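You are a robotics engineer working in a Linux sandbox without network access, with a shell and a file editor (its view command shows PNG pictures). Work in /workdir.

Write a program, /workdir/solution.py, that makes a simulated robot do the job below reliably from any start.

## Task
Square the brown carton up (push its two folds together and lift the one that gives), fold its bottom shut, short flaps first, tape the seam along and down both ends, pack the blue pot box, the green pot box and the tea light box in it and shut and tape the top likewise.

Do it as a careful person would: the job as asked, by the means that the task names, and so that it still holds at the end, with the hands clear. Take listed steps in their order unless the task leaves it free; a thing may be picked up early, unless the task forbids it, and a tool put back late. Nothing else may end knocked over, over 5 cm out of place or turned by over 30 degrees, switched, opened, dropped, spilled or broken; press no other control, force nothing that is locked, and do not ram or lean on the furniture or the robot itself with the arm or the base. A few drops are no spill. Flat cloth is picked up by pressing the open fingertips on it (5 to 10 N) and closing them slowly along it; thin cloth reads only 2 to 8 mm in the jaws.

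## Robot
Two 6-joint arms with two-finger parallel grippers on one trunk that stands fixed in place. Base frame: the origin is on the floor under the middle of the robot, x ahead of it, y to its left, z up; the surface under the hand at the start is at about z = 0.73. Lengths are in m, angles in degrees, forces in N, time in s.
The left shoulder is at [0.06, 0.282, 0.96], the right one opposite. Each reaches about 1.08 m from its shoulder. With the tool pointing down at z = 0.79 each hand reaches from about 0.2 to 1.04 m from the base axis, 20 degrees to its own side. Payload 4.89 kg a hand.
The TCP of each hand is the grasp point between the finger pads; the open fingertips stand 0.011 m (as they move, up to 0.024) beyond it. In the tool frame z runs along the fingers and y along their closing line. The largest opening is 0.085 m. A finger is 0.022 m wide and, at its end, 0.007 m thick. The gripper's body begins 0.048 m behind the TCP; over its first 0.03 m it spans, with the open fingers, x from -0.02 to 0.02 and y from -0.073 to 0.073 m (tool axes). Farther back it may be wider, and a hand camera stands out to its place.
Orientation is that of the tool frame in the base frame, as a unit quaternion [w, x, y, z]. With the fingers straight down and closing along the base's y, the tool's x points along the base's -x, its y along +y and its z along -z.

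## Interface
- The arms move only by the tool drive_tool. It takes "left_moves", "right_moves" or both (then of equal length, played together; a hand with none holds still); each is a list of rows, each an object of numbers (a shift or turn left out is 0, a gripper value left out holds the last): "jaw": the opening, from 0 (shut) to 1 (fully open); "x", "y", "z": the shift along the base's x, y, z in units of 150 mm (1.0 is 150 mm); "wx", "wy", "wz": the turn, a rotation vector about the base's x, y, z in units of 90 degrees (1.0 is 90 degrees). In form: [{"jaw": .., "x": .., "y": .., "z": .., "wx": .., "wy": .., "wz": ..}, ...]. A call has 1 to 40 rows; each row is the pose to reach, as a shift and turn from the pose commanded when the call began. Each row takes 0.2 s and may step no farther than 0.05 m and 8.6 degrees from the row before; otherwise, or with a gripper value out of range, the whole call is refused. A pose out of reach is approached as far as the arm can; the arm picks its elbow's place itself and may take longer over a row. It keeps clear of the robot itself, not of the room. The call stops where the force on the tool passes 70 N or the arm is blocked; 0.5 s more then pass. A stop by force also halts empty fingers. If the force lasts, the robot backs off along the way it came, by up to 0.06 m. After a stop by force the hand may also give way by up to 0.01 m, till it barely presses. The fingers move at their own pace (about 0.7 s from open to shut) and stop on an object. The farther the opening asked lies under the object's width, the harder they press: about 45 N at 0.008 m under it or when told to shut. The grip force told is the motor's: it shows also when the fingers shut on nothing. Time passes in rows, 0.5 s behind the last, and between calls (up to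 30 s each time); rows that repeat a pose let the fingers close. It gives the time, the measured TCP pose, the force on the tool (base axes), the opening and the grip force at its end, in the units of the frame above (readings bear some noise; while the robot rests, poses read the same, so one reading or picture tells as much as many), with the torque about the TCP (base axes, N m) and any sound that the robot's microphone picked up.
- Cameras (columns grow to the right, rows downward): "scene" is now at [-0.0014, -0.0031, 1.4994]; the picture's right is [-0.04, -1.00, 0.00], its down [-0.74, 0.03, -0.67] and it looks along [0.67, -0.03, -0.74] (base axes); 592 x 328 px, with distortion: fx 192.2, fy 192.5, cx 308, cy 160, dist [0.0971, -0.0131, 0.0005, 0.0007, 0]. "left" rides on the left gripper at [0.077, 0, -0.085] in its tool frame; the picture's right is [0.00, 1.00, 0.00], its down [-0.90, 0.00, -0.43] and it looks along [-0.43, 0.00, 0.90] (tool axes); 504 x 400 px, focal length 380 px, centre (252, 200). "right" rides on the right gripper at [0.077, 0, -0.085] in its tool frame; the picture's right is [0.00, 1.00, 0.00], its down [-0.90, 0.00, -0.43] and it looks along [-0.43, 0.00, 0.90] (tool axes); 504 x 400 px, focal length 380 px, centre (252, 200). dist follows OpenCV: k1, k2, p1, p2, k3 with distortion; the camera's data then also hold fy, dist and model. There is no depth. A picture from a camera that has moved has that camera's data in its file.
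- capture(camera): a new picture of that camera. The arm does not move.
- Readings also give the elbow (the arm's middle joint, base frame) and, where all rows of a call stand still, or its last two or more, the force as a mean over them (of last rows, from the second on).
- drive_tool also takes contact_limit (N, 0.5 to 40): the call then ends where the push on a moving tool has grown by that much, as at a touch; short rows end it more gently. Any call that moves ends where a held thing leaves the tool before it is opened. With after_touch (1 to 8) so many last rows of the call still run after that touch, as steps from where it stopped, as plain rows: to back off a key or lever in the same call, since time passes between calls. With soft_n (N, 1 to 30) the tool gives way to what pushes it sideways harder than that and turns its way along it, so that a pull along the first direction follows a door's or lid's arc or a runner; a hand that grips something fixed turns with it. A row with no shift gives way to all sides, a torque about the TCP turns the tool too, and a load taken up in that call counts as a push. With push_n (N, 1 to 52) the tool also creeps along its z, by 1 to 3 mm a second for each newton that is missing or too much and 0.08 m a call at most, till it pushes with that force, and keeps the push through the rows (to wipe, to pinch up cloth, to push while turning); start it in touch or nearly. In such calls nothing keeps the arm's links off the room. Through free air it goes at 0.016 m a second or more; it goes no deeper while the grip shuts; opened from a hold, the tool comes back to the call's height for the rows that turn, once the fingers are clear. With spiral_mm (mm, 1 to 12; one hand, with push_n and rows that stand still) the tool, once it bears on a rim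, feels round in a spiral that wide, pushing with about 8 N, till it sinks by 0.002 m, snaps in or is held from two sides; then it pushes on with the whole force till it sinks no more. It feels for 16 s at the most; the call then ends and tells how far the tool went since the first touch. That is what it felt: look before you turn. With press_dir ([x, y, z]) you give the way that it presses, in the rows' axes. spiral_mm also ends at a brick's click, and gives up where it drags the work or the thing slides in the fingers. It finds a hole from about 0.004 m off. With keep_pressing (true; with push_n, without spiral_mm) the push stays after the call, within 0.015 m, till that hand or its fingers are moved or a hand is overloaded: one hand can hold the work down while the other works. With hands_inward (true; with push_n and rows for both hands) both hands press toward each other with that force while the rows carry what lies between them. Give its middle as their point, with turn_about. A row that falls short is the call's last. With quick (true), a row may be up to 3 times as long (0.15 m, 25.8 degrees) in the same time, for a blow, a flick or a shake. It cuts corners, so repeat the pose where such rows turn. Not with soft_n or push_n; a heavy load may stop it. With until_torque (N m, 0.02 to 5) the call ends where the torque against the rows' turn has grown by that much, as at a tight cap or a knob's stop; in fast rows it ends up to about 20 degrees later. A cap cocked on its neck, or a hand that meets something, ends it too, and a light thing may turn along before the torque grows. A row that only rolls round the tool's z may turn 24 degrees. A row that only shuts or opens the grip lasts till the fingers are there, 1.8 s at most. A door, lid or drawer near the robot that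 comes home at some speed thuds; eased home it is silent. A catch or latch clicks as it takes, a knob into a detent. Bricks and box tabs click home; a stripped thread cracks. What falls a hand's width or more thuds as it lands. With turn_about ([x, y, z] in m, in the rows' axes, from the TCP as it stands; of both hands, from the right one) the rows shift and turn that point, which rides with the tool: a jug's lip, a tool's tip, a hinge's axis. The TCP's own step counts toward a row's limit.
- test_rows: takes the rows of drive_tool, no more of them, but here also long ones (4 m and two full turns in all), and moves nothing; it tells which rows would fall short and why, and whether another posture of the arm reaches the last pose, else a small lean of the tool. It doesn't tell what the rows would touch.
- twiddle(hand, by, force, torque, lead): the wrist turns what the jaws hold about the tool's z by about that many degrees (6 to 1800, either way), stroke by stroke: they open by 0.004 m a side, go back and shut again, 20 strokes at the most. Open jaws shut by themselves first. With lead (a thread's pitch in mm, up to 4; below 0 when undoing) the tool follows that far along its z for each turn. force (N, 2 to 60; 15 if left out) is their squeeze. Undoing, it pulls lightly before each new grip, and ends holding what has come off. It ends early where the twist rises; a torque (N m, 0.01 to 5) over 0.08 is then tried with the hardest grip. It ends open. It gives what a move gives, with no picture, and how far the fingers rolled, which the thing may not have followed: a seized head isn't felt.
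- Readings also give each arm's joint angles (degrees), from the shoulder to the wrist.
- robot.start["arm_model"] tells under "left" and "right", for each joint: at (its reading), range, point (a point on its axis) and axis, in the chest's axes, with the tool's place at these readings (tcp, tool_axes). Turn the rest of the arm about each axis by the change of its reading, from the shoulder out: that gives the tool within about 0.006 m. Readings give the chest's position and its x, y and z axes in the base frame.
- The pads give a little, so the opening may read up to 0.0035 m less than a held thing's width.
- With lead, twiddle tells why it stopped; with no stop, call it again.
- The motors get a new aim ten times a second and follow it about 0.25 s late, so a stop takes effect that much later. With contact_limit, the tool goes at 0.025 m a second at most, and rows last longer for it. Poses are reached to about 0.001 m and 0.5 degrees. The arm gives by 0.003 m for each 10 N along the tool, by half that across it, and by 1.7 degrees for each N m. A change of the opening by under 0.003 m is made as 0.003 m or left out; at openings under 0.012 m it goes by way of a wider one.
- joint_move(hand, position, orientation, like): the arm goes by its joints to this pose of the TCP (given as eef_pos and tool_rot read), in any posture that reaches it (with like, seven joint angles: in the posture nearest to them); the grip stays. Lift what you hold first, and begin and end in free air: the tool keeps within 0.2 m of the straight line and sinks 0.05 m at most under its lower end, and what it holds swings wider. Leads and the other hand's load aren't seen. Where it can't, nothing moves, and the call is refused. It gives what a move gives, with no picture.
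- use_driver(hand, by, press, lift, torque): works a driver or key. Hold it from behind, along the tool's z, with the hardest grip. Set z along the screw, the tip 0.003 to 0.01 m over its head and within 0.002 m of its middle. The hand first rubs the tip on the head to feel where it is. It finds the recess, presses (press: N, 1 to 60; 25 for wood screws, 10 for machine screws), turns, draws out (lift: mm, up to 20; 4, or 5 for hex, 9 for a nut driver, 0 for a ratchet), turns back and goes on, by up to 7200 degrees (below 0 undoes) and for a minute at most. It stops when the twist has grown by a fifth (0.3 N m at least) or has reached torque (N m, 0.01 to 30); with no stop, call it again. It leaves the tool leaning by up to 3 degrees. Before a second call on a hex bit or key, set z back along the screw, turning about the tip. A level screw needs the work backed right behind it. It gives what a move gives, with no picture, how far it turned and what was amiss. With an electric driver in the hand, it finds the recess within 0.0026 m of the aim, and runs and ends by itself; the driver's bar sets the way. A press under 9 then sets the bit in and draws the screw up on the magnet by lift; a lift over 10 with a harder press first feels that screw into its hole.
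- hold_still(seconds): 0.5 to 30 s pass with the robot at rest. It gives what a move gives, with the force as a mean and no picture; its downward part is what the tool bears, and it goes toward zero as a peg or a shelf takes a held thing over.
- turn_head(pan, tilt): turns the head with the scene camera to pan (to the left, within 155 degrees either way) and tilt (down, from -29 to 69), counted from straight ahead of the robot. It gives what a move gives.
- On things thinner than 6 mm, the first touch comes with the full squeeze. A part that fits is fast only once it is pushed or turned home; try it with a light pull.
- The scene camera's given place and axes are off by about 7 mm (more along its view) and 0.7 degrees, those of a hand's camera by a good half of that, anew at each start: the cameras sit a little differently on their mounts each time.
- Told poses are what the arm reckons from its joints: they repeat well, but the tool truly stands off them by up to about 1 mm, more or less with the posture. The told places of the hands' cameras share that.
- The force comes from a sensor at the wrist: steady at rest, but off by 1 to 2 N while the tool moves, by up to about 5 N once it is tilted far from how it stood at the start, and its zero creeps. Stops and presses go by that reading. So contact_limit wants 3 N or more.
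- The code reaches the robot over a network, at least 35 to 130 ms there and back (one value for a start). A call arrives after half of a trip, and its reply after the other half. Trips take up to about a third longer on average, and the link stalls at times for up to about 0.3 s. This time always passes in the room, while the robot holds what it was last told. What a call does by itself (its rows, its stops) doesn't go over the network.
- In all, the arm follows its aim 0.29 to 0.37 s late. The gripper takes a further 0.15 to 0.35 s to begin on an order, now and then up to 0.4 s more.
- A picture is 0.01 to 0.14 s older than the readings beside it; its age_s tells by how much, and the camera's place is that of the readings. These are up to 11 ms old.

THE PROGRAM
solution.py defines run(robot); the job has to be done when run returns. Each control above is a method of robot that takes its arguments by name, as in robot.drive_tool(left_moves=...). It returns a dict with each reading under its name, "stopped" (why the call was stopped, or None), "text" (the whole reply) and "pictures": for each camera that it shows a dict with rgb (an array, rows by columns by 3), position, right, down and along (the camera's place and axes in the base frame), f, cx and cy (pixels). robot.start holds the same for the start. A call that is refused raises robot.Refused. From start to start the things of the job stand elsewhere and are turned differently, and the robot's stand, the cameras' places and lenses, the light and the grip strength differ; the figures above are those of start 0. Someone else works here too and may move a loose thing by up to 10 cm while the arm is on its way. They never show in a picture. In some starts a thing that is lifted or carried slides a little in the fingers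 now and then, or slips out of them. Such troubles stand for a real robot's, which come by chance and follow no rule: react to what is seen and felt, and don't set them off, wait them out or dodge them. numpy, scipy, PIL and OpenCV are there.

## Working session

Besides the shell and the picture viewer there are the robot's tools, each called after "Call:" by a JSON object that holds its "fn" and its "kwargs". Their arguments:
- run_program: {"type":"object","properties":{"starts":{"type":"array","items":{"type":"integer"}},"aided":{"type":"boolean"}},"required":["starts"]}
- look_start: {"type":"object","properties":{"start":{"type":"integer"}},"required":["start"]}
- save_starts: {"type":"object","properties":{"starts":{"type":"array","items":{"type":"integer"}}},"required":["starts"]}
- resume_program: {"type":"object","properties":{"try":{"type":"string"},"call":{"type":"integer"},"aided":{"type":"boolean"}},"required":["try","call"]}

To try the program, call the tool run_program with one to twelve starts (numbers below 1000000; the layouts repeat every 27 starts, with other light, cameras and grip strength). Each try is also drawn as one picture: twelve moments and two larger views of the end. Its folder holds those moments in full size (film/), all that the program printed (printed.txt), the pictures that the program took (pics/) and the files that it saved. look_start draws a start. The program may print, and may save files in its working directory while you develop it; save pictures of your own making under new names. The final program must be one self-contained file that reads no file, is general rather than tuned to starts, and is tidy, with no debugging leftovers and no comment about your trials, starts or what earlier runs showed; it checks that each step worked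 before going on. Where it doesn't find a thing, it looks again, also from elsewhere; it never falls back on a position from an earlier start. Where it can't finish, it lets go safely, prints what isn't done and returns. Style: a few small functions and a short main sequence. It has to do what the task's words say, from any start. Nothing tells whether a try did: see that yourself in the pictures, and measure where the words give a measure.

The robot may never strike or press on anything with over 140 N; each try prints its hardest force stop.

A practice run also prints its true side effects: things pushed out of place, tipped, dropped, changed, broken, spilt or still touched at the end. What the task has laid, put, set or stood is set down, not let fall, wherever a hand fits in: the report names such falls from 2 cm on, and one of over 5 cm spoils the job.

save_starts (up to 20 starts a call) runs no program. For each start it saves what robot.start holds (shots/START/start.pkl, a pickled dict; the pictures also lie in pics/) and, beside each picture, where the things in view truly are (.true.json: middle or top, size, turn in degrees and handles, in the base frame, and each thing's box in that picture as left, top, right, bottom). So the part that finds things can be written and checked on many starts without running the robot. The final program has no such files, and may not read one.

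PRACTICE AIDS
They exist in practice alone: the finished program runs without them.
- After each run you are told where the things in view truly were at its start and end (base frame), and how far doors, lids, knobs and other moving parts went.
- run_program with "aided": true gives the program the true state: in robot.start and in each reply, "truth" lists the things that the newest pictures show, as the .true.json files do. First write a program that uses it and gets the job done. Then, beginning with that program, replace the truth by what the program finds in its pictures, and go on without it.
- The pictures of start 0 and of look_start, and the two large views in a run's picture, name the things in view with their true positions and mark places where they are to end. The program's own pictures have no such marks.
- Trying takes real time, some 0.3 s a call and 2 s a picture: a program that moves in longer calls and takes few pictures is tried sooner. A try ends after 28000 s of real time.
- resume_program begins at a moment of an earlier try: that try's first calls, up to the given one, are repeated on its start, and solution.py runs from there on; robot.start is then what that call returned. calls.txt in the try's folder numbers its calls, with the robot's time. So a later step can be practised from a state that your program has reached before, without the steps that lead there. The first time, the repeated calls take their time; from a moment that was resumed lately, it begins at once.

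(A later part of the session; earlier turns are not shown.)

```bash
cd /workdir; cat src/c_plan.py; cat tmp/x_open.py tmp/contacts.py tmp/dryall.sh
```

```text
# ---------------------------------------------------------------- room to move

GUN_BALLS = np.array([[-0.14, -0.018, 0.018], [-0.1, -0.018, 0.018], [0.032, 0.01, 0.058], [0.09, -0.03, 0.032], [0.132, -0.043, 0.028]])
GUN_PARTS = [(-0.09, -0.018, (0.13, 0.024, 0.046)), (0.034, 0.01, (0.11, 0.11, 0.058)), (0.09, -0.035, (0.128, 0.056, 0.058))]
BOARD, FLAT, LEAFLET, LEAFLET_LEAN = (0.84, 0.33), (0.34, 0.241), (0.42, 0.297), 26.8
WORK_AREA, SPREAD = (0.3, 0.25), (0.21, 0.26)
ENOUGH, HEADROOM = 0.025, 1.27
CHANCE = np.random.default_rng(0)


class Bench:
    """Where the things are. The board's x points to the left hand's end."""

    def __init__(self, board, leaflet):
        self.board, self.leaflet = board, leaflet
        self.carton = self.shape = None  # the carton's frame, and its name in the state that it is in
        self.lying = {}                  # name: frame, of the gun and the boxes unless they are in a hand
        self.loads = {}                  # busy hand: what it carries, as balls in its tool frame

    def note(self, name, frame):
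        if 'carton' in name:
            self.shape, self.carton = name, frame
        else:
            self.lying[name] = frame
        return frame

    def parts(self, name):
        """Frames and sizes of the blocks that make up a thing."""
        if name == GUN:
            return [(self.lying[GUN] @ shift(x, y), size) for x, y, size in GUN_PARTS]
        if name in BOXES:
            return [(self.lying[name], BOXES[name])]
        height = self.carton[2, 3] - BOARD_TOP + (FLAP if name.startswith(('open', 'half-shut')) else 0)
        footprint = FLAT if 'flat' in name else SPREAD if 'spread' in name else (LENGTH + 0.01, WIDTH + 0.02)
        return [(level(self.carton, BOARD_TOP), (*footprint, max(height, 0.012)))]

    def from_gun(self, areas):
        return min(gap_between(*part, *area) for part in self.parts(GUN) for area in areas)

    def loose(self, but=None):
        return [part for name in self.lying if name != but for part in self.parts(name)]

    def has_room(self, name, frame):
        """Whether a box could lie there, beside or on the other things."""
        return name not in BOXES or all(gap_between(frame, BOXES[name], T, size) > -0.01 or frame[2, 3] > T[2, 3] + size[2] / 2
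                                        for T, size in self.loose(but=name))

    def blocks(self, everything):
        """Things to keep clear of, each as the inverse of its frame and its half size."""
        things = [(self.board @ shift(z=-1.005), (3, 3, 1)), (self.leaflet @ turn(X, LEAFLET_LEAN) @ shift(0, -0.045, -0.15), (0.42, 0.09, 0.3))]
        if everything:
            things += self.loose() + (self.parts(self.shape) if self.shape else [])
        return [(inv(T @ shift(z=size[2] / 2)), np.array(size) / 2) for T, size in things]


def load_balls(name):
    """A thing in the hand, as balls in the tool frame."""
    if name == GUN:
        return np.array([[*apply(inv(GRIPS[GUN]), (x, y, GUN_AXIS)), radius] for x, y, radius in GUN_BALLS])
    length, width, height = BOXES[name]
    return np.array([[*apply(inv(GRIPS[name]), (x * (length - width), 0, height / 2)), 0.036] for x in (-0.5, 0, 0.5)])


def arm_balls(hand, q, load, fingers):
    """The arm as balls (x, y, z, radius), from the shoulder out; the first 18 end at the wrist, the first 30 at the hand."""
    T, (base, elbow, wrist1, wrist2, wrist3), side = arm_points(hand, q)
    rods = [(base - 0.15 * side, elbow - 0.15 * side, 0.06), (elbow - 0.17 * side, elbow, 0.093), (elbow, wrist1, 0.055),
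            (wrist1 + 0.02 * side, wrist2, 0.042), (1.25 * wrist2 - 0.25 * wrist3, wrist3, 0.042)]
    tool = [((0, 0, -0.267), (0, 0, -0.11), 0.042), ((0, -0.045, -0.066), (0, 0.045, -0.066), 0.02),
            ((0, 0, -0.09), (0.07, 0, -0.09), 0.027)]
    if fingers:
        tool += [((0, s * 0.05, -0.04), (0, s * 0.038, 0.008), 0.013) for s in (-1, 1)]
    ends = np.array([(*a, r, *b, r) for a, b, r in rods] + [(*apply(T, a), r, *apply(T, b), r) for a, b, r in tool])
    t = np.linspace(0, 1, 6)[:, None, None]
    balls = (ends[:, :4] * (1 - t) + ends[:, 4:] * t).transpose(1, 0, 2).reshape(-1, 4)
    return balls if load is None else np.vstack([balls, np.c_[apply(T, load[:, :3]), load[:, 3]]])


def from_trunk(x, y, z, radius):
    """The trunk is a beam with a shoulder at each end; over its middle there is more room."""
    return (np.maximum(x - np.where((z > 1) & (abs(y) < 0.2), 0, 0.07), abs(y) - 0.52) - radius).min()


def margins(qs, blocks, loads, fingers=False, resting=()):
    """Distances of the arms to the ends of their reach, to the trunk, to the headroom, to the blocks and to each other."""
    found, arms = [], list(resting)
    for hand, q in qs.items():
        balls = arm_balls(hand, q, loads.get(hand), fingers)
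        arms.append(balls)
        found += [0.817 * (1 - cosd(q[2] / 2)) - 0.004, 0.006 * (q[:, None] - JOINT_RANGE).dot([[1, 0], [0, -1]]).min(),
                  0.004 * (82 - abs(abs(q[4]) - 90)), from_trunk(*balls[18:].T), HEADROOM - balls[-6:, 2].max()]
        found += [(norm(np.maximum(abs(apply(T, balls[:, :3])) - half, 0), axis=1) - balls[:, 3]).min() for T, half in blocks]
    for a, b in itertools.combinations(arms, 2):
        gaps = norm(a[:, None, :3] - b[:, :3], axis=2) - a[:, None, 3] - b[:, 3]
        found += [part.min() for part in (gaps[:30], gaps[30:], gaps[:, :30], gaps[:, 30:])]
    return np.array(found)


def least_room(bench, stations, loads={}, needed=0.0):
    """The room at the tightest of the stations; it gives up as soon as that is under what is needed."""
    blocks, least = bench.blocks(False), ENOUGH
    for station in stations:
        least = min(least, *margins(angles(station), blocks, loads, fingers=bool(loads)))
        if least <= needed:
            break
    return least


def route(bench, start, goal):
    """Joint angles to go through: directly, or over the things, or by a detour that is searched at random."""
    blocks = bench.blocks(True)
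    resting = [arm_balls(h, q, bench.loads.get(h), True) for h, q in start.items() if h not in goal]
    first, last = (np.array([qs[h] for h in goal]) for qs in (start, goal))

    def room_at(q):
        return margins(dict(zip(goal, q)), blocks, bench.loads, True, resting)

    def clear(*way):
        between_them = [a + (b - a) * t for a, b in zip(way, way[1:]) for t in np.linspace(0, 1, int(abs(a - b).max() / 2.5) + 3)[1:]]
        return all((room_at(q) > needed).all() for q in CHANCE.permutation(between_them))

    def lifted(q, z):
        return np.array([joints(h, shift(z=z) @ arm_points(h, one)[0]) for h, one in zip(goal, q)])

    def shortened(way):
        skip = next((i for i in range(len(way) - 1, 1, -1) if clear(way[0], way[i])), 1)
        return way if len(way) < 3 else way[:1] + shortened(way[skip:])

    def taut(way):
        for i in list(range(1, len(way) - 1)) * 12:
            q = way[i] + ((way[i - 1] + way[i + 1]) / 2 - way[i]) * CHANCE.random(first.shape) ** 2
            way[i] = q if clear(way[i - 1], q, way[i + 1]) else way[i]
        return way

    most = np.minimum(room_at(first), room_at(last)) - 0.003
    wanted = np.r_[np.full(len(most) - 4, ENOUGH), np.full(4, 0.04)]
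    needed, trees = np.minimum(most, wanted), ([[first]], [[last]])
    for z in (0, 0.05, 0.1, 0.16):
        way = [first, lifted(first, z), lifted(last, z), last]
        if clear(*way):
            return [dict(zip(goal, q)) for q in shortened(way)]
    for attempt in range(4000):
        needed = np.minimum(most, wanted * (1 - attempt / 6000))
        q = first + (last - first) * CHANCE.random() + CHANCE.normal(0, min(30, attempt / 4), first.shape)
        grown, other = trees[attempt % 2], trees[1 - attempt % 2]
        way = min(grown, key=lambda way: norm(way[-1] - q))
        q = way[-1] + (q - way[-1]) * min(1, 15 / (abs(q - way[-1]).max() + 1e-9))
        if clear(way[-1], q):
            grown.append(way + [q])
            rest = min(other, key=lambda way: norm(way[-1] - q))
            if clear(q, rest[-1]):
                way = way + [q] + rest[::-1]
                return [dict(zip(goal, q)) for q in taut(shortened(way[::-1] if attempt % 2 else way))]
    raise Trouble('there is no free way for the arm')


def gap_between(A, size_a, B, size_b):
    """Distance of two rectangles on the board; below 0 where they overlap."""
    axes = np.vstack([A[:2, :2].T, B[:2, :2].T])
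    reach = abs(axes @ A[:2, :2]) @ np.array(size_a[:2]) / 2 + abs(axes @ B[:2, :2]) @ np.array(size_b[:2]) / 2
    return (abs(axes @ (A[:2, 3] - B[:2, 3])) - reach).max()


def overhang(bench, T, size):
    on_board = inv(bench.board) @ T
    return max(0, *(abs(on_board[:2, 3]) + abs(on_board[:2, :2]) @ np.array(size[:2]) / 2 - np.array(BOARD) / 2))


# ---------------------------------------------------------------- choosing places and postures

def best(options, score):
    """The option with the highest score, and that score; of equals, the first."""
    scores = [score(option) for option in options]
    return options[int(np.argmax(scores))], max(scores)


def holding_yaw(bench, carton):
    """How the right hand is best turned while it holds the flaps for the tape."""
    def score(yaw):
        first, second = on_seam(carton, 0.05, yaw), on_seam(carton, -0.045, yaw)
        taping = [{**rolling(carton, *place), **first} for place in ((-0.135, -DOWN_THE_END, 70), (-0.115, 0.019, 70), (-0.07, 0.009, 70))]
        taping += [{**rolling(carton, *place), **second} for place in ((0.124, -DOWN_THE_END, 145), (0.085, 0.011, 120), (0.16, 0.03, 130))]
        shut = on_long_flaps(carton, 90)
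        folding = [{**shut, **on_second_flap(carton, -20, yaw, 0.035)}, raised(first, 0.05), {**shut, **first}]
        least = least_room(bench, taping, {'left': load_balls(GUN)})
        return least if least <= 0 else min(least, least_room(bench, folding))
    return best([25, 18, 32], score)


def tipping_tilt(bench, spot):
    """The hands' tilt from which the carton is best tipped by a quarter turn."""
    def score(tilt):
        return least_room(bench, (on_ends(spot @ shift(z=z), tilt + more, squeeze)
                                  for more in (0, 90, 10, 20, 30, 45) for z, squeeze in ((0.0735, -0.04), (0.125, 0))))
    return best([-45, -55, -35, -65], score)


def spot_room(bench, spot, opening, needed):
    """The room for the whole job with the carton standing there."""
    low, high = spot @ shift(z=UPRIGHT), spot @ shift(z=UPENDED)
    stations = [in_long_flaps(low, -100), on_long_flaps(low, -50, 0.035), raised(in_long_flaps(low, 0, 0.016), 0.05),
                opening.hands(opening.standing(spot, 0.14), FOLD_STOP), opening.hands(opening.standing(spot), 50, -0.01)]
    for carton in (high, low):
        stations += [on_long_flaps(carton, 0, 0.035), on_long_flaps(carton, 90), on_short_flaps(carton, 120), on_short_flaps(carton, 150),
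                     raised(on_short_flaps(carton, 0, 0.025), 0.05)]
    least = least_room(bench, stations, needed=needed)
    for choose, frame in ((holding_yaw, high), (holding_yaw, low), (tipping_tilt, spot)):
        if least > needed:
            least = min(least, choose(bench, frame)[1])
    return least


def opening_area(flat):
    """The flat carton, and the room for the leaning hands at its folds."""
    return [(flat, FLAT), (flat @ shift(y=0.04), (FLAT[0] + 0.11, 0.13))]


def hand_gap(name, box, carton):
    """Distance of the hand and its camera from the spread carton while it takes a box."""
    hand = box @ GRIPS[name]
    return min(gap_between(hand, (0.05, 0.145), carton, SPREAD), gap_between(hand @ shift(0.03), (0.15, 0.085), carton, SPREAD))


def box_gap(name, box, areas, spot):
    """How far a box keeps out of the areas, and of the way of the work at that spot."""
    gaps = [gap_between(box, BOXES[name], *area) for area in [*areas, (spot, WORK_AREA)]]
    return min(*gaps, max(hand_gap(name, box @ turned, spot) for turned in box_turns(name)) - 0.005)


def in_the_way(bench, areas, spot):
    return [name for name in BOXES if box_gap(name, bench.lying[name], areas, spot) < 0]


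def choose_spot(bench, opening):
    """Where on the board to work: with room for the arms, and with few boxes to set aside."""
    def cost(spot):
        return 0.002 * len(in_the_way(bench, [], spot)) + 0.2 * overhang(bench, spot, (LENGTH + 0.02, WIDTH + 0.02))
    spots = [bench.board @ shift(x, y) @ turn(Z, yaw) for yaw in (0, -8, 8, -16, -26, -32, -38, -45)
             for y in (0.04, 0.02, 0.06, 0, 0.08, -0.03, -0.055, -0.075) for x in np.arange(0.06, -0.34, -0.022)]
    chosen, top = None, -0.02
    for price, spot in sorted(zip(map(cost, spots), spots), key=lambda pair: pair[0]):
        needed = max(0, top + price)
        if needed < ENOUGH - 0.001 and bench.from_gun([(spot, WORK_AREA)]) > 0.01:
            room = spot_room(bench, spot, opening, needed)
            if room > needed:
                chosen, top = spot, room - price
    if chosen is None:
        raise Trouble('no place on the board is within reach of both hands')
    return chosen


def choose_opening(bench, flat, gives):
    """The nearest place at which the flat carton can be opened, and how."""
    def score(option):
        place, opening = option
        stations = [opening.hands(opening.lying(place, angle, up), angle, squeeze)
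                    for angle, up, squeeze in ((0, 0, -0.015), (0, 0.07, -0.015), (FOLD_STOP, 0.06, 0))]
        cost = 0.1 * apart(place, flat) + 0.01 * (apart(place, flat) > 0) + 0.0003 * (30 - opening.tilt)
        return min(least_room(bench, stations), ENOUGH + bench.from_gun(opening_area(place)[1:])) - cost
    steps = (0, -0.03, 0.03, -0.06, 0.06, -0.1, 0.1)
    return best([(pose(bench.board[:3, :3] @ [x, y, 0]) @ flat, Opening(gives, tilt))
                 for x in steps for y in steps for tilt in (30, 20)], score)[0]


def choose_grip(bench, name, places):
    """Hand, frame of the box to take it by, and place to bring it to, with most room for fingers and arm."""
    grip, here = GRIPS[name], bench.lying[name]

    def score(option):
        hand, box, place = option
        beside = [gap_between(box @ grip, (0.022, BOXES[name][1] + 0.036), *thing) for thing in bench.loose(but=name)]
        least = least_room(bench, [{hand: shift(z=z) @ T @ grip} for T, z in ((box, 0), (box, 0.1), (place, 0), (place, 0.18))])
        if 'spread' in bench.shape:
            least = min(least, 0.005 + hand_gap(name, box, bench.carton))
        return min([least] + [0.012 + gap for gap in beside]) - 0.001 * norm(shoulder(hand) - box[:3, 3])
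    return best([(hand, here @ turned, place) for hand in HANDS for turned in box_turns(name) for place in places], score)[0]


def choose_view(bench, hands, point, distance, skip=0, among=HANDS):
    """A pose from which a hand's camera looks down on the point, near to how the arm stands."""
    def cost(station):
        (hand, q), = angles(station).items()
        return abs(q - hands[hand]).max() / 100 + 2 * (1 + (station[hand] @ CAMERA)[2, 2]) - 200 * min(
            ENOUGH, *margins({hand: q}, blocks, {}, True, [arms[h] for h in hands if h != hand]))
    blocks, arms = bench.blocks(True), {h: arm_balls(h, q, bench.loads.get(h), True) for h, q in hands.items()}
    views = [{hand: viewing(point, slant * heading(a) - Z, distance, heading(b))} for hand in among if hand not in bench.loads
             for slant, a in [(0, 0)] + [(0.4, a) for a in range(0, 360, 60)] for b in range(0, 360, 45)]
    return sorted(views, key=cost)[skip]


def free_places(bench, name, areas, spot):
    """Places on the board or on the table behind it where a box is in nobody's way, the best first."""
    size, here = BOXES[name], bench.lying[name]
    others = areas + bench.loose(but=name) + [(bench.leaflet @ shift(y=-0.03), (0.42, 0.193))]
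    places = [bench.board @ shift(x, y) @ turn(Z, yaw) for x in np.arange(-0.39, 0.4, 0.02)
              for y in np.linspace(-0.135, 0.135, 13) for yaw in (0, 90)]
    places = [T for T in places if overhang(bench, T, size) < 0.001]
    places += [bench.board @ shift(x, -0.205, -0.012) for x in np.arange(-0.35, 0.36, 0.02)]
    places = [T for T in places if norm(T[:2, 3]) < 0.88]
    gaps = [min(0.035, box_gap(name, T, others, spot)) for T in places]
    ranked = sorted(zip(places, gaps), key=lambda pair: apart(pair[0], here) - 20 * pair[1])
    if ranked[0][1] < 0:
        raise Trouble('there is no room to set the %s aside' % name)
    return [T @ turned for T, gap in ranked[:6] if gap > ranked[0][1] - 0.01 for turned in box_turns(name)]


PROBES = []
def probe(job, label):
    K = {}
    for c in ('left', 'right', 'scene'):
        job.robot.capture(camera=c)
        K.update(job.robot.shots.pop()['truth'])
    PROBES.append((label, K, {h: job.arms.measured(h) for h in HANDS}, {h: job.arms.force(h) for h in HANDS}))
    pickle.dump(PROBES, open('probes.pkl', 'wb'))

plain_glide, plain_feel = Arms.glide, Arms.feel
def glide(arms, path, *a, **k):
    names = [f.name for f in traceback.extract_stack()]
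    if names[-2] in ('square_up', 'open_wide', 'stand_up') and len(path) >= 12:
        cuts = [0, len(path)] if names[-2] == 'open_wide' and len(path) < 20 else [0, 11, 31, len(path)] if len(path) > 30 else [0, 1, len(path)]
        for i, j in zip(cuts, cuts[1:]):
            if i == 0 and len(path) != 39: probe(JOBS[0], 'n%d:0' % len(path))
            plain_glide(arms, path[i:j], *a, **k)
            probe(JOBS[0], 'n%d:%d' % (len(path), j))
    else:
        plain_glide(arms, path, *a, **k)
Arms.glide = glide

def plain_run(robot):
    job = Job(robot)
    try:
        job.survey()
        job.persist(job.square_up)
    except Trouble as e:
        print(e)
        probe(job, 'trouble')
exec(open('/workdir/tmp/v2.py').read())
import glob
for d in sorted(glob.glob('/workdir/runs/'+sys.argv[1])):
    print(d.split('/')[-1]); F0=None
    for label,K,T,F in pickle.load(open(d+'/probes.pkl','rb')):
        c=lambda n: np.array(K[n]['centre']) if n in K else None
        def wall(n,flap):
            w=c('brown carton'+n); a,b=c('brown carton %s top flap'%flap),c('brown carton %s bottom flap'%flap)
            return w if w is not None else (a+b)/2 if a is not None and b is not None else None
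        W=[wall('','front'),wall(' back wall','back'),wall(' left wall','left'),wall(' right wall','right')]
        ax=[c('brown carton %s bottom flap'%f)-w if c('brown carton %s bottom flap'%f) is not None else w-c('brown carton %s top flap'%f) for f,w in zip(('front','back','left','right'),W) if w is not None and any(c('brown carton %s %s flap'%(f,e)) is not None for e in ('top','bottom'))]
        if sum(w is None for w in W)>1 or not ax: print('  ',label,'?',[w is not None for w in W]); continue
        f,b,l,r=W
        if f is None: f=l+r-b
        if b is None: b=l+r-f
        if l is None: l=f+b-r
        if r is None: r=f+b-l
        C=(f+b+l+r)/4; ax=unit(np.mean(ax,axis=0)); u,v=(l-r)/2,(f-b)/2
        corners=[C+s*u+t*v for s in(1,-1) for t in (1,-1)]
        ang=next((t['now'] for n,t in K.items() if n.endswith(('left wall','right wall'))),None)
        out='   %-7s a%5s'%(label,ang)
        for h in HANDS:
            Ti=inv(T[h]); best_=min(corners,key=lambda p:norm(np.cross(p-T[h][:3,3],ax)))
            p,a=apply(Ti,best_),Ti[:3,:3]@ax; q=p-a*p[1]/a[1]; a=a*np.sign(a[1])
            out+='  %s x%5.1f depth%5.1f along%4.0f skew%4.0f tilt%4.0f'%(h[0].upper(),-1000*(q[0]+0.011),1000*(0.024-q[2]),1000*(q-p)@a,np.degrees(np.arcsin(a[0])),np.degrees(np.arcsin(a[2])))
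        x=T['left'][:3,3]-T['right'][:3,3]; F0=F0 or F
        print(out,' low %.1f'%(1000*(min(p[2] for p in corners)-0.742)),'F %.0f'%((F['left']-F['right'])@unit(x)/2))
cd /workdir; export OMP_NUM_THREADS=1 OPENBLAS_NUM_THREADS=1
(python3 tmp/dry.py $1 0 1 2 3 4 5 6 7 8 9 10 11 12 13 > tmp/o1.txt 2>&1 &  python3 tmp/dry.py $1 14 15 16 17 18 19 20 21 22 23 24 25 26 > tmp/o2.txt 2>&1; wait); cat tmp/o1.txt tmp/o2.txt | grep -v "put_down>travel.*load block"
```

```bash
cd /workdir; cat src/d1_match.py src/d2_eyes.py
```

```text
# ---------------------------------------------------------------- matching shapes to pictures
# A shape is a list of convex outlines: frame, corners in that frame, and the tint by which the inside stands out, if any.

WHITE, DARK, RED, WARM, BUFF = (0, 0.3, 0.7), (-0.3, -0.4, -0.3), (1, -1, 0), (1, 0, -1), (-0.8, 1.4, 0)
BY_CHANCE = 0.2


def rectangle(length, width):
    return np.array([[1, 1, 0], [-1, 1, 0], [-1, -1, 0], [1, -1, 0]]) * [length / 2, width / 2, 0]


def circle(radius):
    return radius * np.array([heading(deg) for deg in range(0, 360, 15)])


def hidden(eye, points, outlines):
    """Which points lie behind one of the rectangles."""
    behind = np.zeros(len(points), bool)
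    for frame, corners, _ in outlines:
        if len(corners) == 4:
            a, b = apply(inv(frame), eye), apply(inv(frame), points)
            t = a[2] / (a[2] - b[:, 2] + 1e-12)
            behind |= (t > 0) & (t < 0.995) & (abs(a + t[:, None] * (b - a))[:, :2] < corners[0, :2]).all(axis=1)
    return behind


class View:
    """A picture, the pose of its camera, and the part of it that the balls of the arms leave free."""

    def __init__(self, picture, camera, balls):
        self.camera, self.maps = camera, {}
        self.lens = np.array([[picture['f'], 0, picture['cx']], [0, picture.get('fy', picture['f']), picture['cy']], [0, 0, 1]])
        image = cv2.undistort(np.float32(picture['rgb']) + 20, self.lens, np.array(picture.get('dist', [0.0] * 5)))
        self.colours = np.log(np.maximum(image, 20))
        v, u = np.indices(image.shape[:2])
        rays = np.dstack([u, v, np.ones_like(u)]) @ inv(self.lens).T
        rays = np.float32(rays / norm(rays, axis=2, keepdims=True))
        free = image.min(axis=2) > 19.9
        for centre, radius in zip(apply(inv(camera), balls[:, :3]), balls[:, 3]):
            if norm(centre) > radius:
                free &= rays @ np.float32(centre) < np.sqrt(centre @ centre - radius ** 2)
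        self.free = cv2.erode(np.uint8(free), np.ones((5, 5)), borderValue=0) > 0

    def pixels(self, points):
        """Of points in the camera's frame."""
        return points[..., :2] / np.maximum(points[..., 2:], 0.01) * np.diag(self.lens)[:2] + self.lens[:2, 2]

    def cells(self, points):
        u, v = np.moveaxis(self.pixels(points) + 0.5, -1, 0).astype(int)
        return v.clip(0, self.free.shape[0] - 1), u.clip(0, self.free.shape[1] - 1)

    def ridges(self, tint):
        """For 24 directions, how strong an edge runs across that direction at each pixel, from 0 to 255."""
        grey = self.colours.mean(axis=2, keepdims=True)
        image = self.colours @ np.float32(tint) if tint else 2 * self.colours - grey
        (v, u), found = np.mgrid[-7:8, -7:8], [None] * 24
        for i in range(12):
            c, s = cosd(15 * i), sind(15 * i)
            kernel = (u * c + v * s) * np.exp(-(u * c + v * s) ** 2 / 2.9 - (v * c - u * s) ** 2 / 32)
            step = cv2.filter2D(image, -1, 2 * kernel / abs(kernel).sum())
            for j, size in ((i, step), (i + 12, -step)) if tint else ((i, norm(step, axis=2) / 1.7),):
                ahead, behind = (cv2.warpAffine(size, np.array([[1, 0, k * c], [0, 1, k * s]]), size.shape[::-1]) for k in (1, -1))
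                faint = 0.05 + 3 * np.median(abs(size[::4, ::4]))
                found[j] = np.uint8(255 * size ** 2 / (size ** 2 + faint ** 2)) * (self.free & (size >= np.maximum(ahead, behind).clip(0)))
        return found if tint else found[:12] * 2

    def near_edges(self, tint, blur):
        if (tint, blur) not in self.maps:
            if not blur:
                maps = self.ridges(tint)
            else:
                disc = cv2.getStructuringElement(cv2.MORPH_ELLIPSE, (2 * blur + 1,) * 2)
                maps = [cv2.GaussianBlur(cv2.dilate(one, disc), None, 0.8 * blur) for one in self.near_edges(tint, 0)]
            self.maps[tint, blur] = np.array(maps)
        return self.maps[tint, blur]

    def marks(self, outlines):
        """For each outline, points on its visible edges, and the direction in which the inside lies from each."""
        eye = self.camera[:3, 3]
        for frame, corners, _ in outlines:
            seen_from = inv(self.camera) @ frame
            if corners[:, 2].any():
                corners = corners[cv2.convexHull(np.float32(self.pixels(apply(seen_from, corners))), None, True, False)[:, 0]]
            elif apply(inv(frame), eye)[2] < 0:
                corners = corners[::-1]
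            ring = np.vstack([corners, corners[:1]])
            along = np.r_[0, np.cumsum(norm(np.diff(ring, axis=0), axis=1))]
            step = np.clip(along[-1] / 60, 0.012 * apart(frame, self.camera), 0.012)
            points, ahead = (np.array([np.interp(np.arange(d, along[-1], step) + more, along, axis) for axis in ring.T]).T
                             for d, more in ((step / 2, 0), (step / 2, 1e-4)))
            u, v = (self.pixels(apply(seen_from, ahead)) - self.pixels(apply(seen_from, points))).T
            shown = ~hidden(eye, apply(frame, points), outlines)
            yield points[shown], np.round(np.degrees(np.arctan2(-u, v)) / 15).astype(int)[shown] % 24


class Match:
    """How well shape(values) lies on the edges in the views, for values near the given ones."""

    def __init__(self, views, shape, values):
        outlines, nudged = shape(values), [shape(values + nudge) for nudge in 1e-4 * np.eye(len(values))]
        self.values, self.groups = values, []
        for view in views:
            for i, (points, directions) in enumerate(view.marks(outlines)):
                here, *there = (apply(inv(view.camera) @ some[i][0], points) for some in [outlines] + nudged)
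                if len(points):
                    self.groups.append((view, outlines[i][2], directions, np.float32(here), np.float32((np.array(there) - here) / 1e-4)))

    def look_up(self, trials, tolerance):
        """For each trial and each mark: how near it is to a strong edge, and whether it can be seen."""
        strength, seen = [], []
        for view, tint, directions, points, slopes in self.groups:
            blur = 2 ** int(np.log2(np.clip(tolerance * view.lens[0, 0] / np.median(norm(points, axis=1)), 1, 16)))
            v, u = view.cells(points + np.tensordot(np.float32(trials - self.values), slopes, 1))
            strength.append(view.near_edges(tint, blur)[directions, v, u])
            seen.append(view.free[v, u])
        return np.hstack(strength) / np.float32(255), np.hstack(seen)

    def scores(self, trials, tolerance):
        strength, seen = self.look_up(trials, tolerance)
        return ((strength - BY_CHANCE) * seen).sum(axis=1)

    def supports(self, trials, tolerance):
        """The mean strength of the edges under the marks that can be seen; less where only a few can."""
        strength, seen = self.look_up(trials, tolerance)
        return (strength * seen).sum(axis=1) / (seen.sum(axis=1) + 25)

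    def support(self):
        return self.supports(self.values[None], 0.002)[0]


def refined(views, shape, start, spread):
    """The match near the start values, found by ever narrower random trials."""
    values, scatter = np.array(start, float), np.diag(spread) ** 2
    for tolerance in (0.008, 0.004, 0.002, 0.001):
        match = Match(views, shape, values)
        for _ in range(4):
            trials = CHANCE.multivariate_normal(values, scatter, 400)
            scores = match.scores(trials, tolerance) - 0.5 * (((trials - start) / spread) ** 2).sum(axis=1)
            leading = trials[np.argsort(-scores)[:40]]
            values, scatter = leading.mean(axis=0), 1.5 * np.cov(leading.T) + np.diag(spread) ** 2 * (10 * tolerance) ** 2
    return Match(views, shape, values)


def searched(views, shape, spread, reach, yaws, step):
    """Matches at the most likely places; the first values are x, y and yaw."""
    xs, ys = (np.array_split(np.arange(-r, r, step), int(r / step / 16) + 1) for r in np.broadcast_to(reach, 2))
    tiles = [np.pad(list(itertools.product(x, y, [yaw])), [(0, 0), (0, len(spread) - 3)]) for x in xs for y in ys for yaw in yaws]
    supports = np.hstack([Match(views, shape, tile.mean(axis=0)).supports(tile, 1.3 * step) for tile in tiles])
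    trials, found = np.vstack(tiles), []
    for _ in range(2 + len(xs)):
        start = trials[np.argmax(supports)]
        supports[(norm(trials[:, :2] - start[:2], axis=1) < 4 * step) & (abs(trials[:, 2] - start[2]) < 100)] = 0
        found.append(refined(views, shape, start, spread))
    return found


# ---------------------------------------------------------------- how the things look

PICTURE = CAMERA @ turn(Z, 90)  # a hand camera's right, down and along in the tool frame
TAPE_WIDTH = 0.048
NEAR, FAR = 0.03, 0.11          # how far around its last place a thing is sought
CONVINCING = {'board': 0.3, 'leaflet': 0.3, GUN: 0.45, 'flat carton': 0.2, **dict.fromkeys(BOXES, 0.5)}
ANY_WAY = {GUN: 180, TEA: 90, GREEN: 45, BLUE: 45}  # the turn, to either side, that covers all the ways a thing can lie
SUPPORT = {}  # DEV


def block(size, rounding=0.0):
    corners = np.array(list(itertools.product((-1, 1), repeat=3)))
    bulges = rounding * np.array([unit(v) for v in itertools.product((0, 1), repeat=3) if any(v)])
    return (corners[:, None] * (np.array(size) / 2 - rounding + bulges)).reshape(-1, 3)


def fingers_shape(frame):
    """The open fingers: the light side of each, and its dark pad with the rounded end."""
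    pad = [(s * (0.0059 + 0.0051 * cosd(a)), 0.0046 + 0.0051 * sind(a)) for s in (-1, 1) for a in (0, 30, 60, 90)]
    pad += [(-0.011, -0.027), (0.011, -0.027)]
    return ([(frame @ shift(0.011, s * 0.0467, -0.01) @ turn(Y, 90), rectangle(0.034, 0.0051), WHITE) for s in (-1, 1)]
            + [(frame, np.array([(x, s * y, z) for x, z in pad for y in (0.0425, 0.0441)]), DARK) for s in (-1, 1)])


def board_shape(frame):
    return [(frame @ shift(z=-0.006), block((*BOARD, 0.012)), WARM)]


def leaflet_shape(frame):
    return [(frame @ turn(X, LEAFLET_LEAN + 90), rectangle(*LEAFLET), WHITE)]


def gun_shape(frame):
    """The handle, the hub, the face and the whole of the roll, and the corner of the side plate."""
    roll = frame @ shift(0.0367, 0.0091, 0.0538)
    return [(frame @ shift(-0.0878, -0.018, 0.028), block((0.13, 0.0209, 0.038), 0.005), RED), (roll, circle(0.0372), RED),
            (roll, circle(0.0541), None), (roll, np.vstack([circle(0.0541), circle(0.0541) - TAPE_WIDTH * Z]), None),
            (frame @ shift(-0.0229, -0.004, 0.0023), rectangle(0.03, 0.055), None)]


def box_shape(frame, name):
    length, width, height = BOXES[name]
    return [(frame @ shift(z=height), rectangle(length - 0.001, width - 0.001), WHITE),
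            (frame @ shift(z=height / 2), block(BOXES[name], 0.0012), None)]


def flat_shape(frame):
    """The upper layer: a long panel, and a short one that slopes down to the fold that gives, which is at the frame's x."""
    crease = frame @ shift(0.03, 0, 0.0128)
    outlines = [(crease @ shift(y=s * (WALL + FLAP) / 2), rectangle(0.0057, FLAP), DARK) for s in (-1, 1)]
    for panel, length in ((crease @ shift(-LENGTH / 2), LENGTH), (crease @ turn(Y, 2.2) @ shift(WIDTH / 2), WIDTH)):
        outlines += [(panel, rectangle(length, WALL), BUFF), (panel, rectangle(length - 0.0055, FLAT[1]), BUFF)]
    return outlines


def carton_shape(frame, shear, flaps):
    """Both faces of the walls and flaps. flaps tells how far those that show are folded inward, by hand and kind."""
    outlines = []
    for hand, long in itertools.product(HANDS, (True, False)):
        at = hinge(frame, hand, long) @ (shift(y=-WIDTH / 2 * sind(shear)) if long else turn(Z, -shear))
        width, high = (LENGTH, WALL) if long else (WIDTH, WALL - 0.008)
        plates = [(at @ shift(z=-high), high, width)]
        if frame[2, 3] > BOARD_TOP + UPRIGHT + FLAP / 2:
            low = FLAP + (WALL - high) / 2
            plates.append((at @ shift(z=-high - low), low, width - 0.0055))
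        if (hand, long) in flaps:
            plates.append((at @ turn(Y, -flaps[hand, long]), FLAP + 0.0007, width - 0.0055))
        outlines += [(foot @ shift(x, 0, tall / 2) @ turn(Y, 90), rectangle(tall, wide), None) for foot, tall, wide in plates for x in (0, CARD)]
    return outlines


def tape_shape(frame):
    return [(frame @ shift(z=0.001), rectangle(LENGTH + 2 * CARD, TAPE_WIDTH), RED)]


def shape_of(name, frame, shear=0.0, left=0.0, right=0.0):
    plain = {'board': board_shape, 'leaflet': leaflet_shape, GUN: gun_shape, 'flat carton': flat_shape}
    if name in plain or name in BOXES:
        return plain[name](frame) if name in plain else box_shape(frame, name)
    state = name.split()[0]
    folded = 90 if state in ('shut', 'taped') else -47 if 'spread' in name else 0
    flaps = {('left', True): folded + left, ('right', True): folded + right}
    if state == 'open':
        flaps.update({(hand, False): 0 for hand in HANDS})
    seam = {'shut': [(frame @ shift(z=0.0005), rectangle(LENGTH, 0.002), DARK)], 'taped': tape_shape(frame)}
    return carton_shape(frame, shear, flaps) + seam.get(state, [])


def doubts(name):
    """By how much the values after x, y and yaw may be off: a box's height and tilt, the carton's shear and long flaps."""
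    if name in BOXES:
        return [0.004, 6, 6]
    if 'carton' in name and 'flat' not in name:
        return [6 if name == 'open carton' else 1] + [6 if 'spread' in name else 2] * 2
    return []


def moved(name, guess, values):
    frame = level(guess, guess[2, 3]) @ shift(*values[:2]) @ turn(Z, values[2])
    if name in BOXES:
        middle = BOXES[name][2] / 2
        return frame @ shift(z=middle + values[3]) @ turn(X, values[4]) @ turn(Y, values[5]) @ shift(z=-middle)
    return frame


def looks_right(views, name, frame):
    """The parts that count for little in the whole outline: the tape on the seam, and the gun's handle."""
    if name == 'taped carton':
        return refined(views, lambda off: tape_shape(frame @ shift(y=off[0]) @ turn(Z, off[1])), np.zeros(2), np.array([0.002, 1])).support() > 0.15
    return name != GUN or Match(views, lambda off: gun_shape(frame @ shift(*off))[:1], np.zeros(2)).support() > 0.18


def blueness(views, frame):
    """How much bluer than green the pot is that is pictured on a lid."""
    lid = apply(frame, [(x, y, BOXES[BLUE][2]) for x in np.linspace(-0.022, 0.022, 11) for y in np.linspace(-0.022, 0.022, 11)])
    cells = [view.cells(apply(inv(view.camera), lid)) for view in views]
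    tints = [view.colours[at][view.free[at]] @ [0, -1, 1] for view, at in zip(views, cells)]
    return np.hstack([tint - np.median(tint) for tint in tints if len(tint)]).mean()


def sighted(views, name, guess, reach, swing, step=0.006, bench=None):
    """The frame at which the views show that thing, within reach of the guess and turned by up to swing; or None."""
    def shape(values):
        return shape_of(name, moved(name, guess, values), *values[3:])
    spread = np.array([step, step, 3, *doubts(name)])
    near = refined(views, shape, 0 * spread, spread)
    matches = [near] + searched(views, shape, spread, reach, np.arange(-swing, swing + 1, 7.5), step)
    for match in sorted(matches, key=lambda match: -match.support() * (1.1 if match is near else 1)):
        frame = moved(name, guess, match.values)
        if match.support() > CONVINCING.get(name, 0.28) and looks_right(views, name, frame) and (not bench or bench.has_room(name, frame)):
            SUPPORT[name] = match  # DEV
            return frame
    return None


def facing(frame, direction):
    """The frame, turned round if its x points away from that direction."""
    return frame if frame[:3, 0] @ direction > 0 else frame @ turn(Z, 180)


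def finger_balls(tool, opening):
    tip = 0.011 + 0.013 * np.sqrt(max(0, 1 - opening / 0.085))
    chain = np.array([(0, opening / 2 + 0.005, tip - 0.008, 0.012), (0, opening / 2 + 0.01, tip - 0.035, 0.015),
                      (0, opening / 2 + 0.02, tip - 0.047, 0.016), (0, 0.055, -0.06, 0.022)])
    balls = np.vstack([np.linspace(a, b, 4) * [1, s, 1, 1] for a, b in zip(chain, chain[1:]) for s in (-1, 1)])
    return np.c_[apply(tool, balls[:, :3]), balls[:, 3]]


class Eyes:
    def __init__(self, robot, arms):
        self.robot, self.arms = robot, arms
        self.mounts = {}    # hand: where its camera really sits, in the frame that it is told to have
        self.blueness = {}  # name: of the two pot boxes, as first entered

    def view(self, camera):
        picture, arms = self.robot.capture(camera=camera)['pictures'][camera], self.arms
        if camera in HANDS and camera not in self.mounts:
            self.calibrate(camera, [self.robot.start['pictures'][camera], picture])
        told = pose(picture['position'], np.array([picture[axis] for axis in ('right', 'down', 'along')]).T)
        balls = [finger_balls(arms.measured(h), arms.width(h)) for h in HANDS]
        balls += [arm_balls(h, joints(h, arms.measured(h)), None, False) for h in HANDS if h != camera]
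        return View(picture, told @ self.mounts.get(camera, pose()), np.vstack(balls))

    def calibrate(self, hand, pictures):
        """A camera sees its own open fingers shifted by as much as it sits off its place."""
        views = [View(picture, PICTURE, np.zeros((0, 4))) for picture in pictures]
        match = max((refined(views, lambda off: fingers_shape(pose(PICTURE[:3, :3] @ off)), np.zeros(3), np.array([0.003, 0.003, 0.005]))
                     for _ in range(3)), key=Match.support)
        self.mounts[hand] = pose(-match.values)

    def glance(self):
        """Board and leaflet as the head sees them, or None."""
        views = [self.view('scene')]
        board = sighted(views, 'board', shift(0.6, 0.1, BOARD_TOP), (0.4, 0.6), 90, step=0.02)
        if board is None:
            return None
        board = facing(board, cross(Z, board[:3, 3]))
        leaflet = sighted(views, 'leaflet', board @ shift(0, -0.31, 0.121), (0.3, 0.12), 30, step=0.012)
        return None if leaflet is None else Bench(board, leaflet)

    def survey(self, bench):
        """Enter on the bench what the hands' cameras show; tells what is still missing."""
        views, reach = [self.view(hand) for hand in HANDS], np.array(BOARD) / 2
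        if not bench.lying:
            for name, doubt in (('board', 0.06), ('leaflet', 0.05)):
                closer = sighted(views, name, getattr(bench, name), doubt, 7.5)
                setattr(bench, name, getattr(bench, name) if closer is None else closer)
        searches = {GUN: (reach, 180, 0.01), **{name: (reach + 0.04, ANY_WAY[name], 0.006) for name in reversed(BOXES)},
                    'flat carton': (reach - 0.05, 180, 0.008)}
        for name in [name for name in searches if name not in (*bench.lying, bench.shape)]:
            found = sighted(views, name, bench.board, *searches[name], bench)
            if found is not None:
                bench.note(name, level(found, BOARD_TOP))
                if name in (BLUE, GREEN):
                    self.blueness[name] = blueness(views, found)
        missing = [name for name in searches if name not in (*bench.lying, bench.shape)]
        if not missing and self.blueness[GREEN] > self.blueness[BLUE]:
            bench.lying[BLUE], bench.lying[GREEN] = bench.lying[GREEN], bench.lying[BLUE]
        return missing

    def find(self, name, guess, hands, reach, bench):
        """Where the hands' cameras show a thing, or None. A box that is sought far and wide may lie on another."""
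        views, wide = [self.view(hand) for hand in hands], reach > NEAR and name in ANY_WAY
        found = sighted(views, name, guess, reach, ANY_WAY[name] if wide else 15 + 250 * reach, bench=bench)
        if found is None and wide and name in BOXES:
            found = sighted(views, name, level(guess, BOARD_TOP + 0.044), reach, ANY_WAY[name], bench=bench)
        return found

    def held(self, name, hand):
        """The tool's pose in the frame of the thing that it holds, which may have slid and turned between the fingers; or None."""
        def slid(values):
            return GRIPS[name] @ shift(values[0], 0, values[1]) @ turn(Y, values[2])

        def shape(values):
            return shape_of(name, self.arms.measured(hand) @ inv(slid(values)))
        views, spread = [self.view(hand)], np.array([0.002, 0.002, 2])
        matches = [refined(views, shape, 0 * spread, spread)] + searched(views, shape, spread, (0.018, 0.018), range(-18, 19, 3), 0.002)
        match = max(matches, key=lambda match: match.scores(match.values[None], 0.001)[0] - norm(match.values / spread))
        SUPPORT[name] = match  # DEV
        return slid(match.values) if match.support() > 0.4 else None
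```

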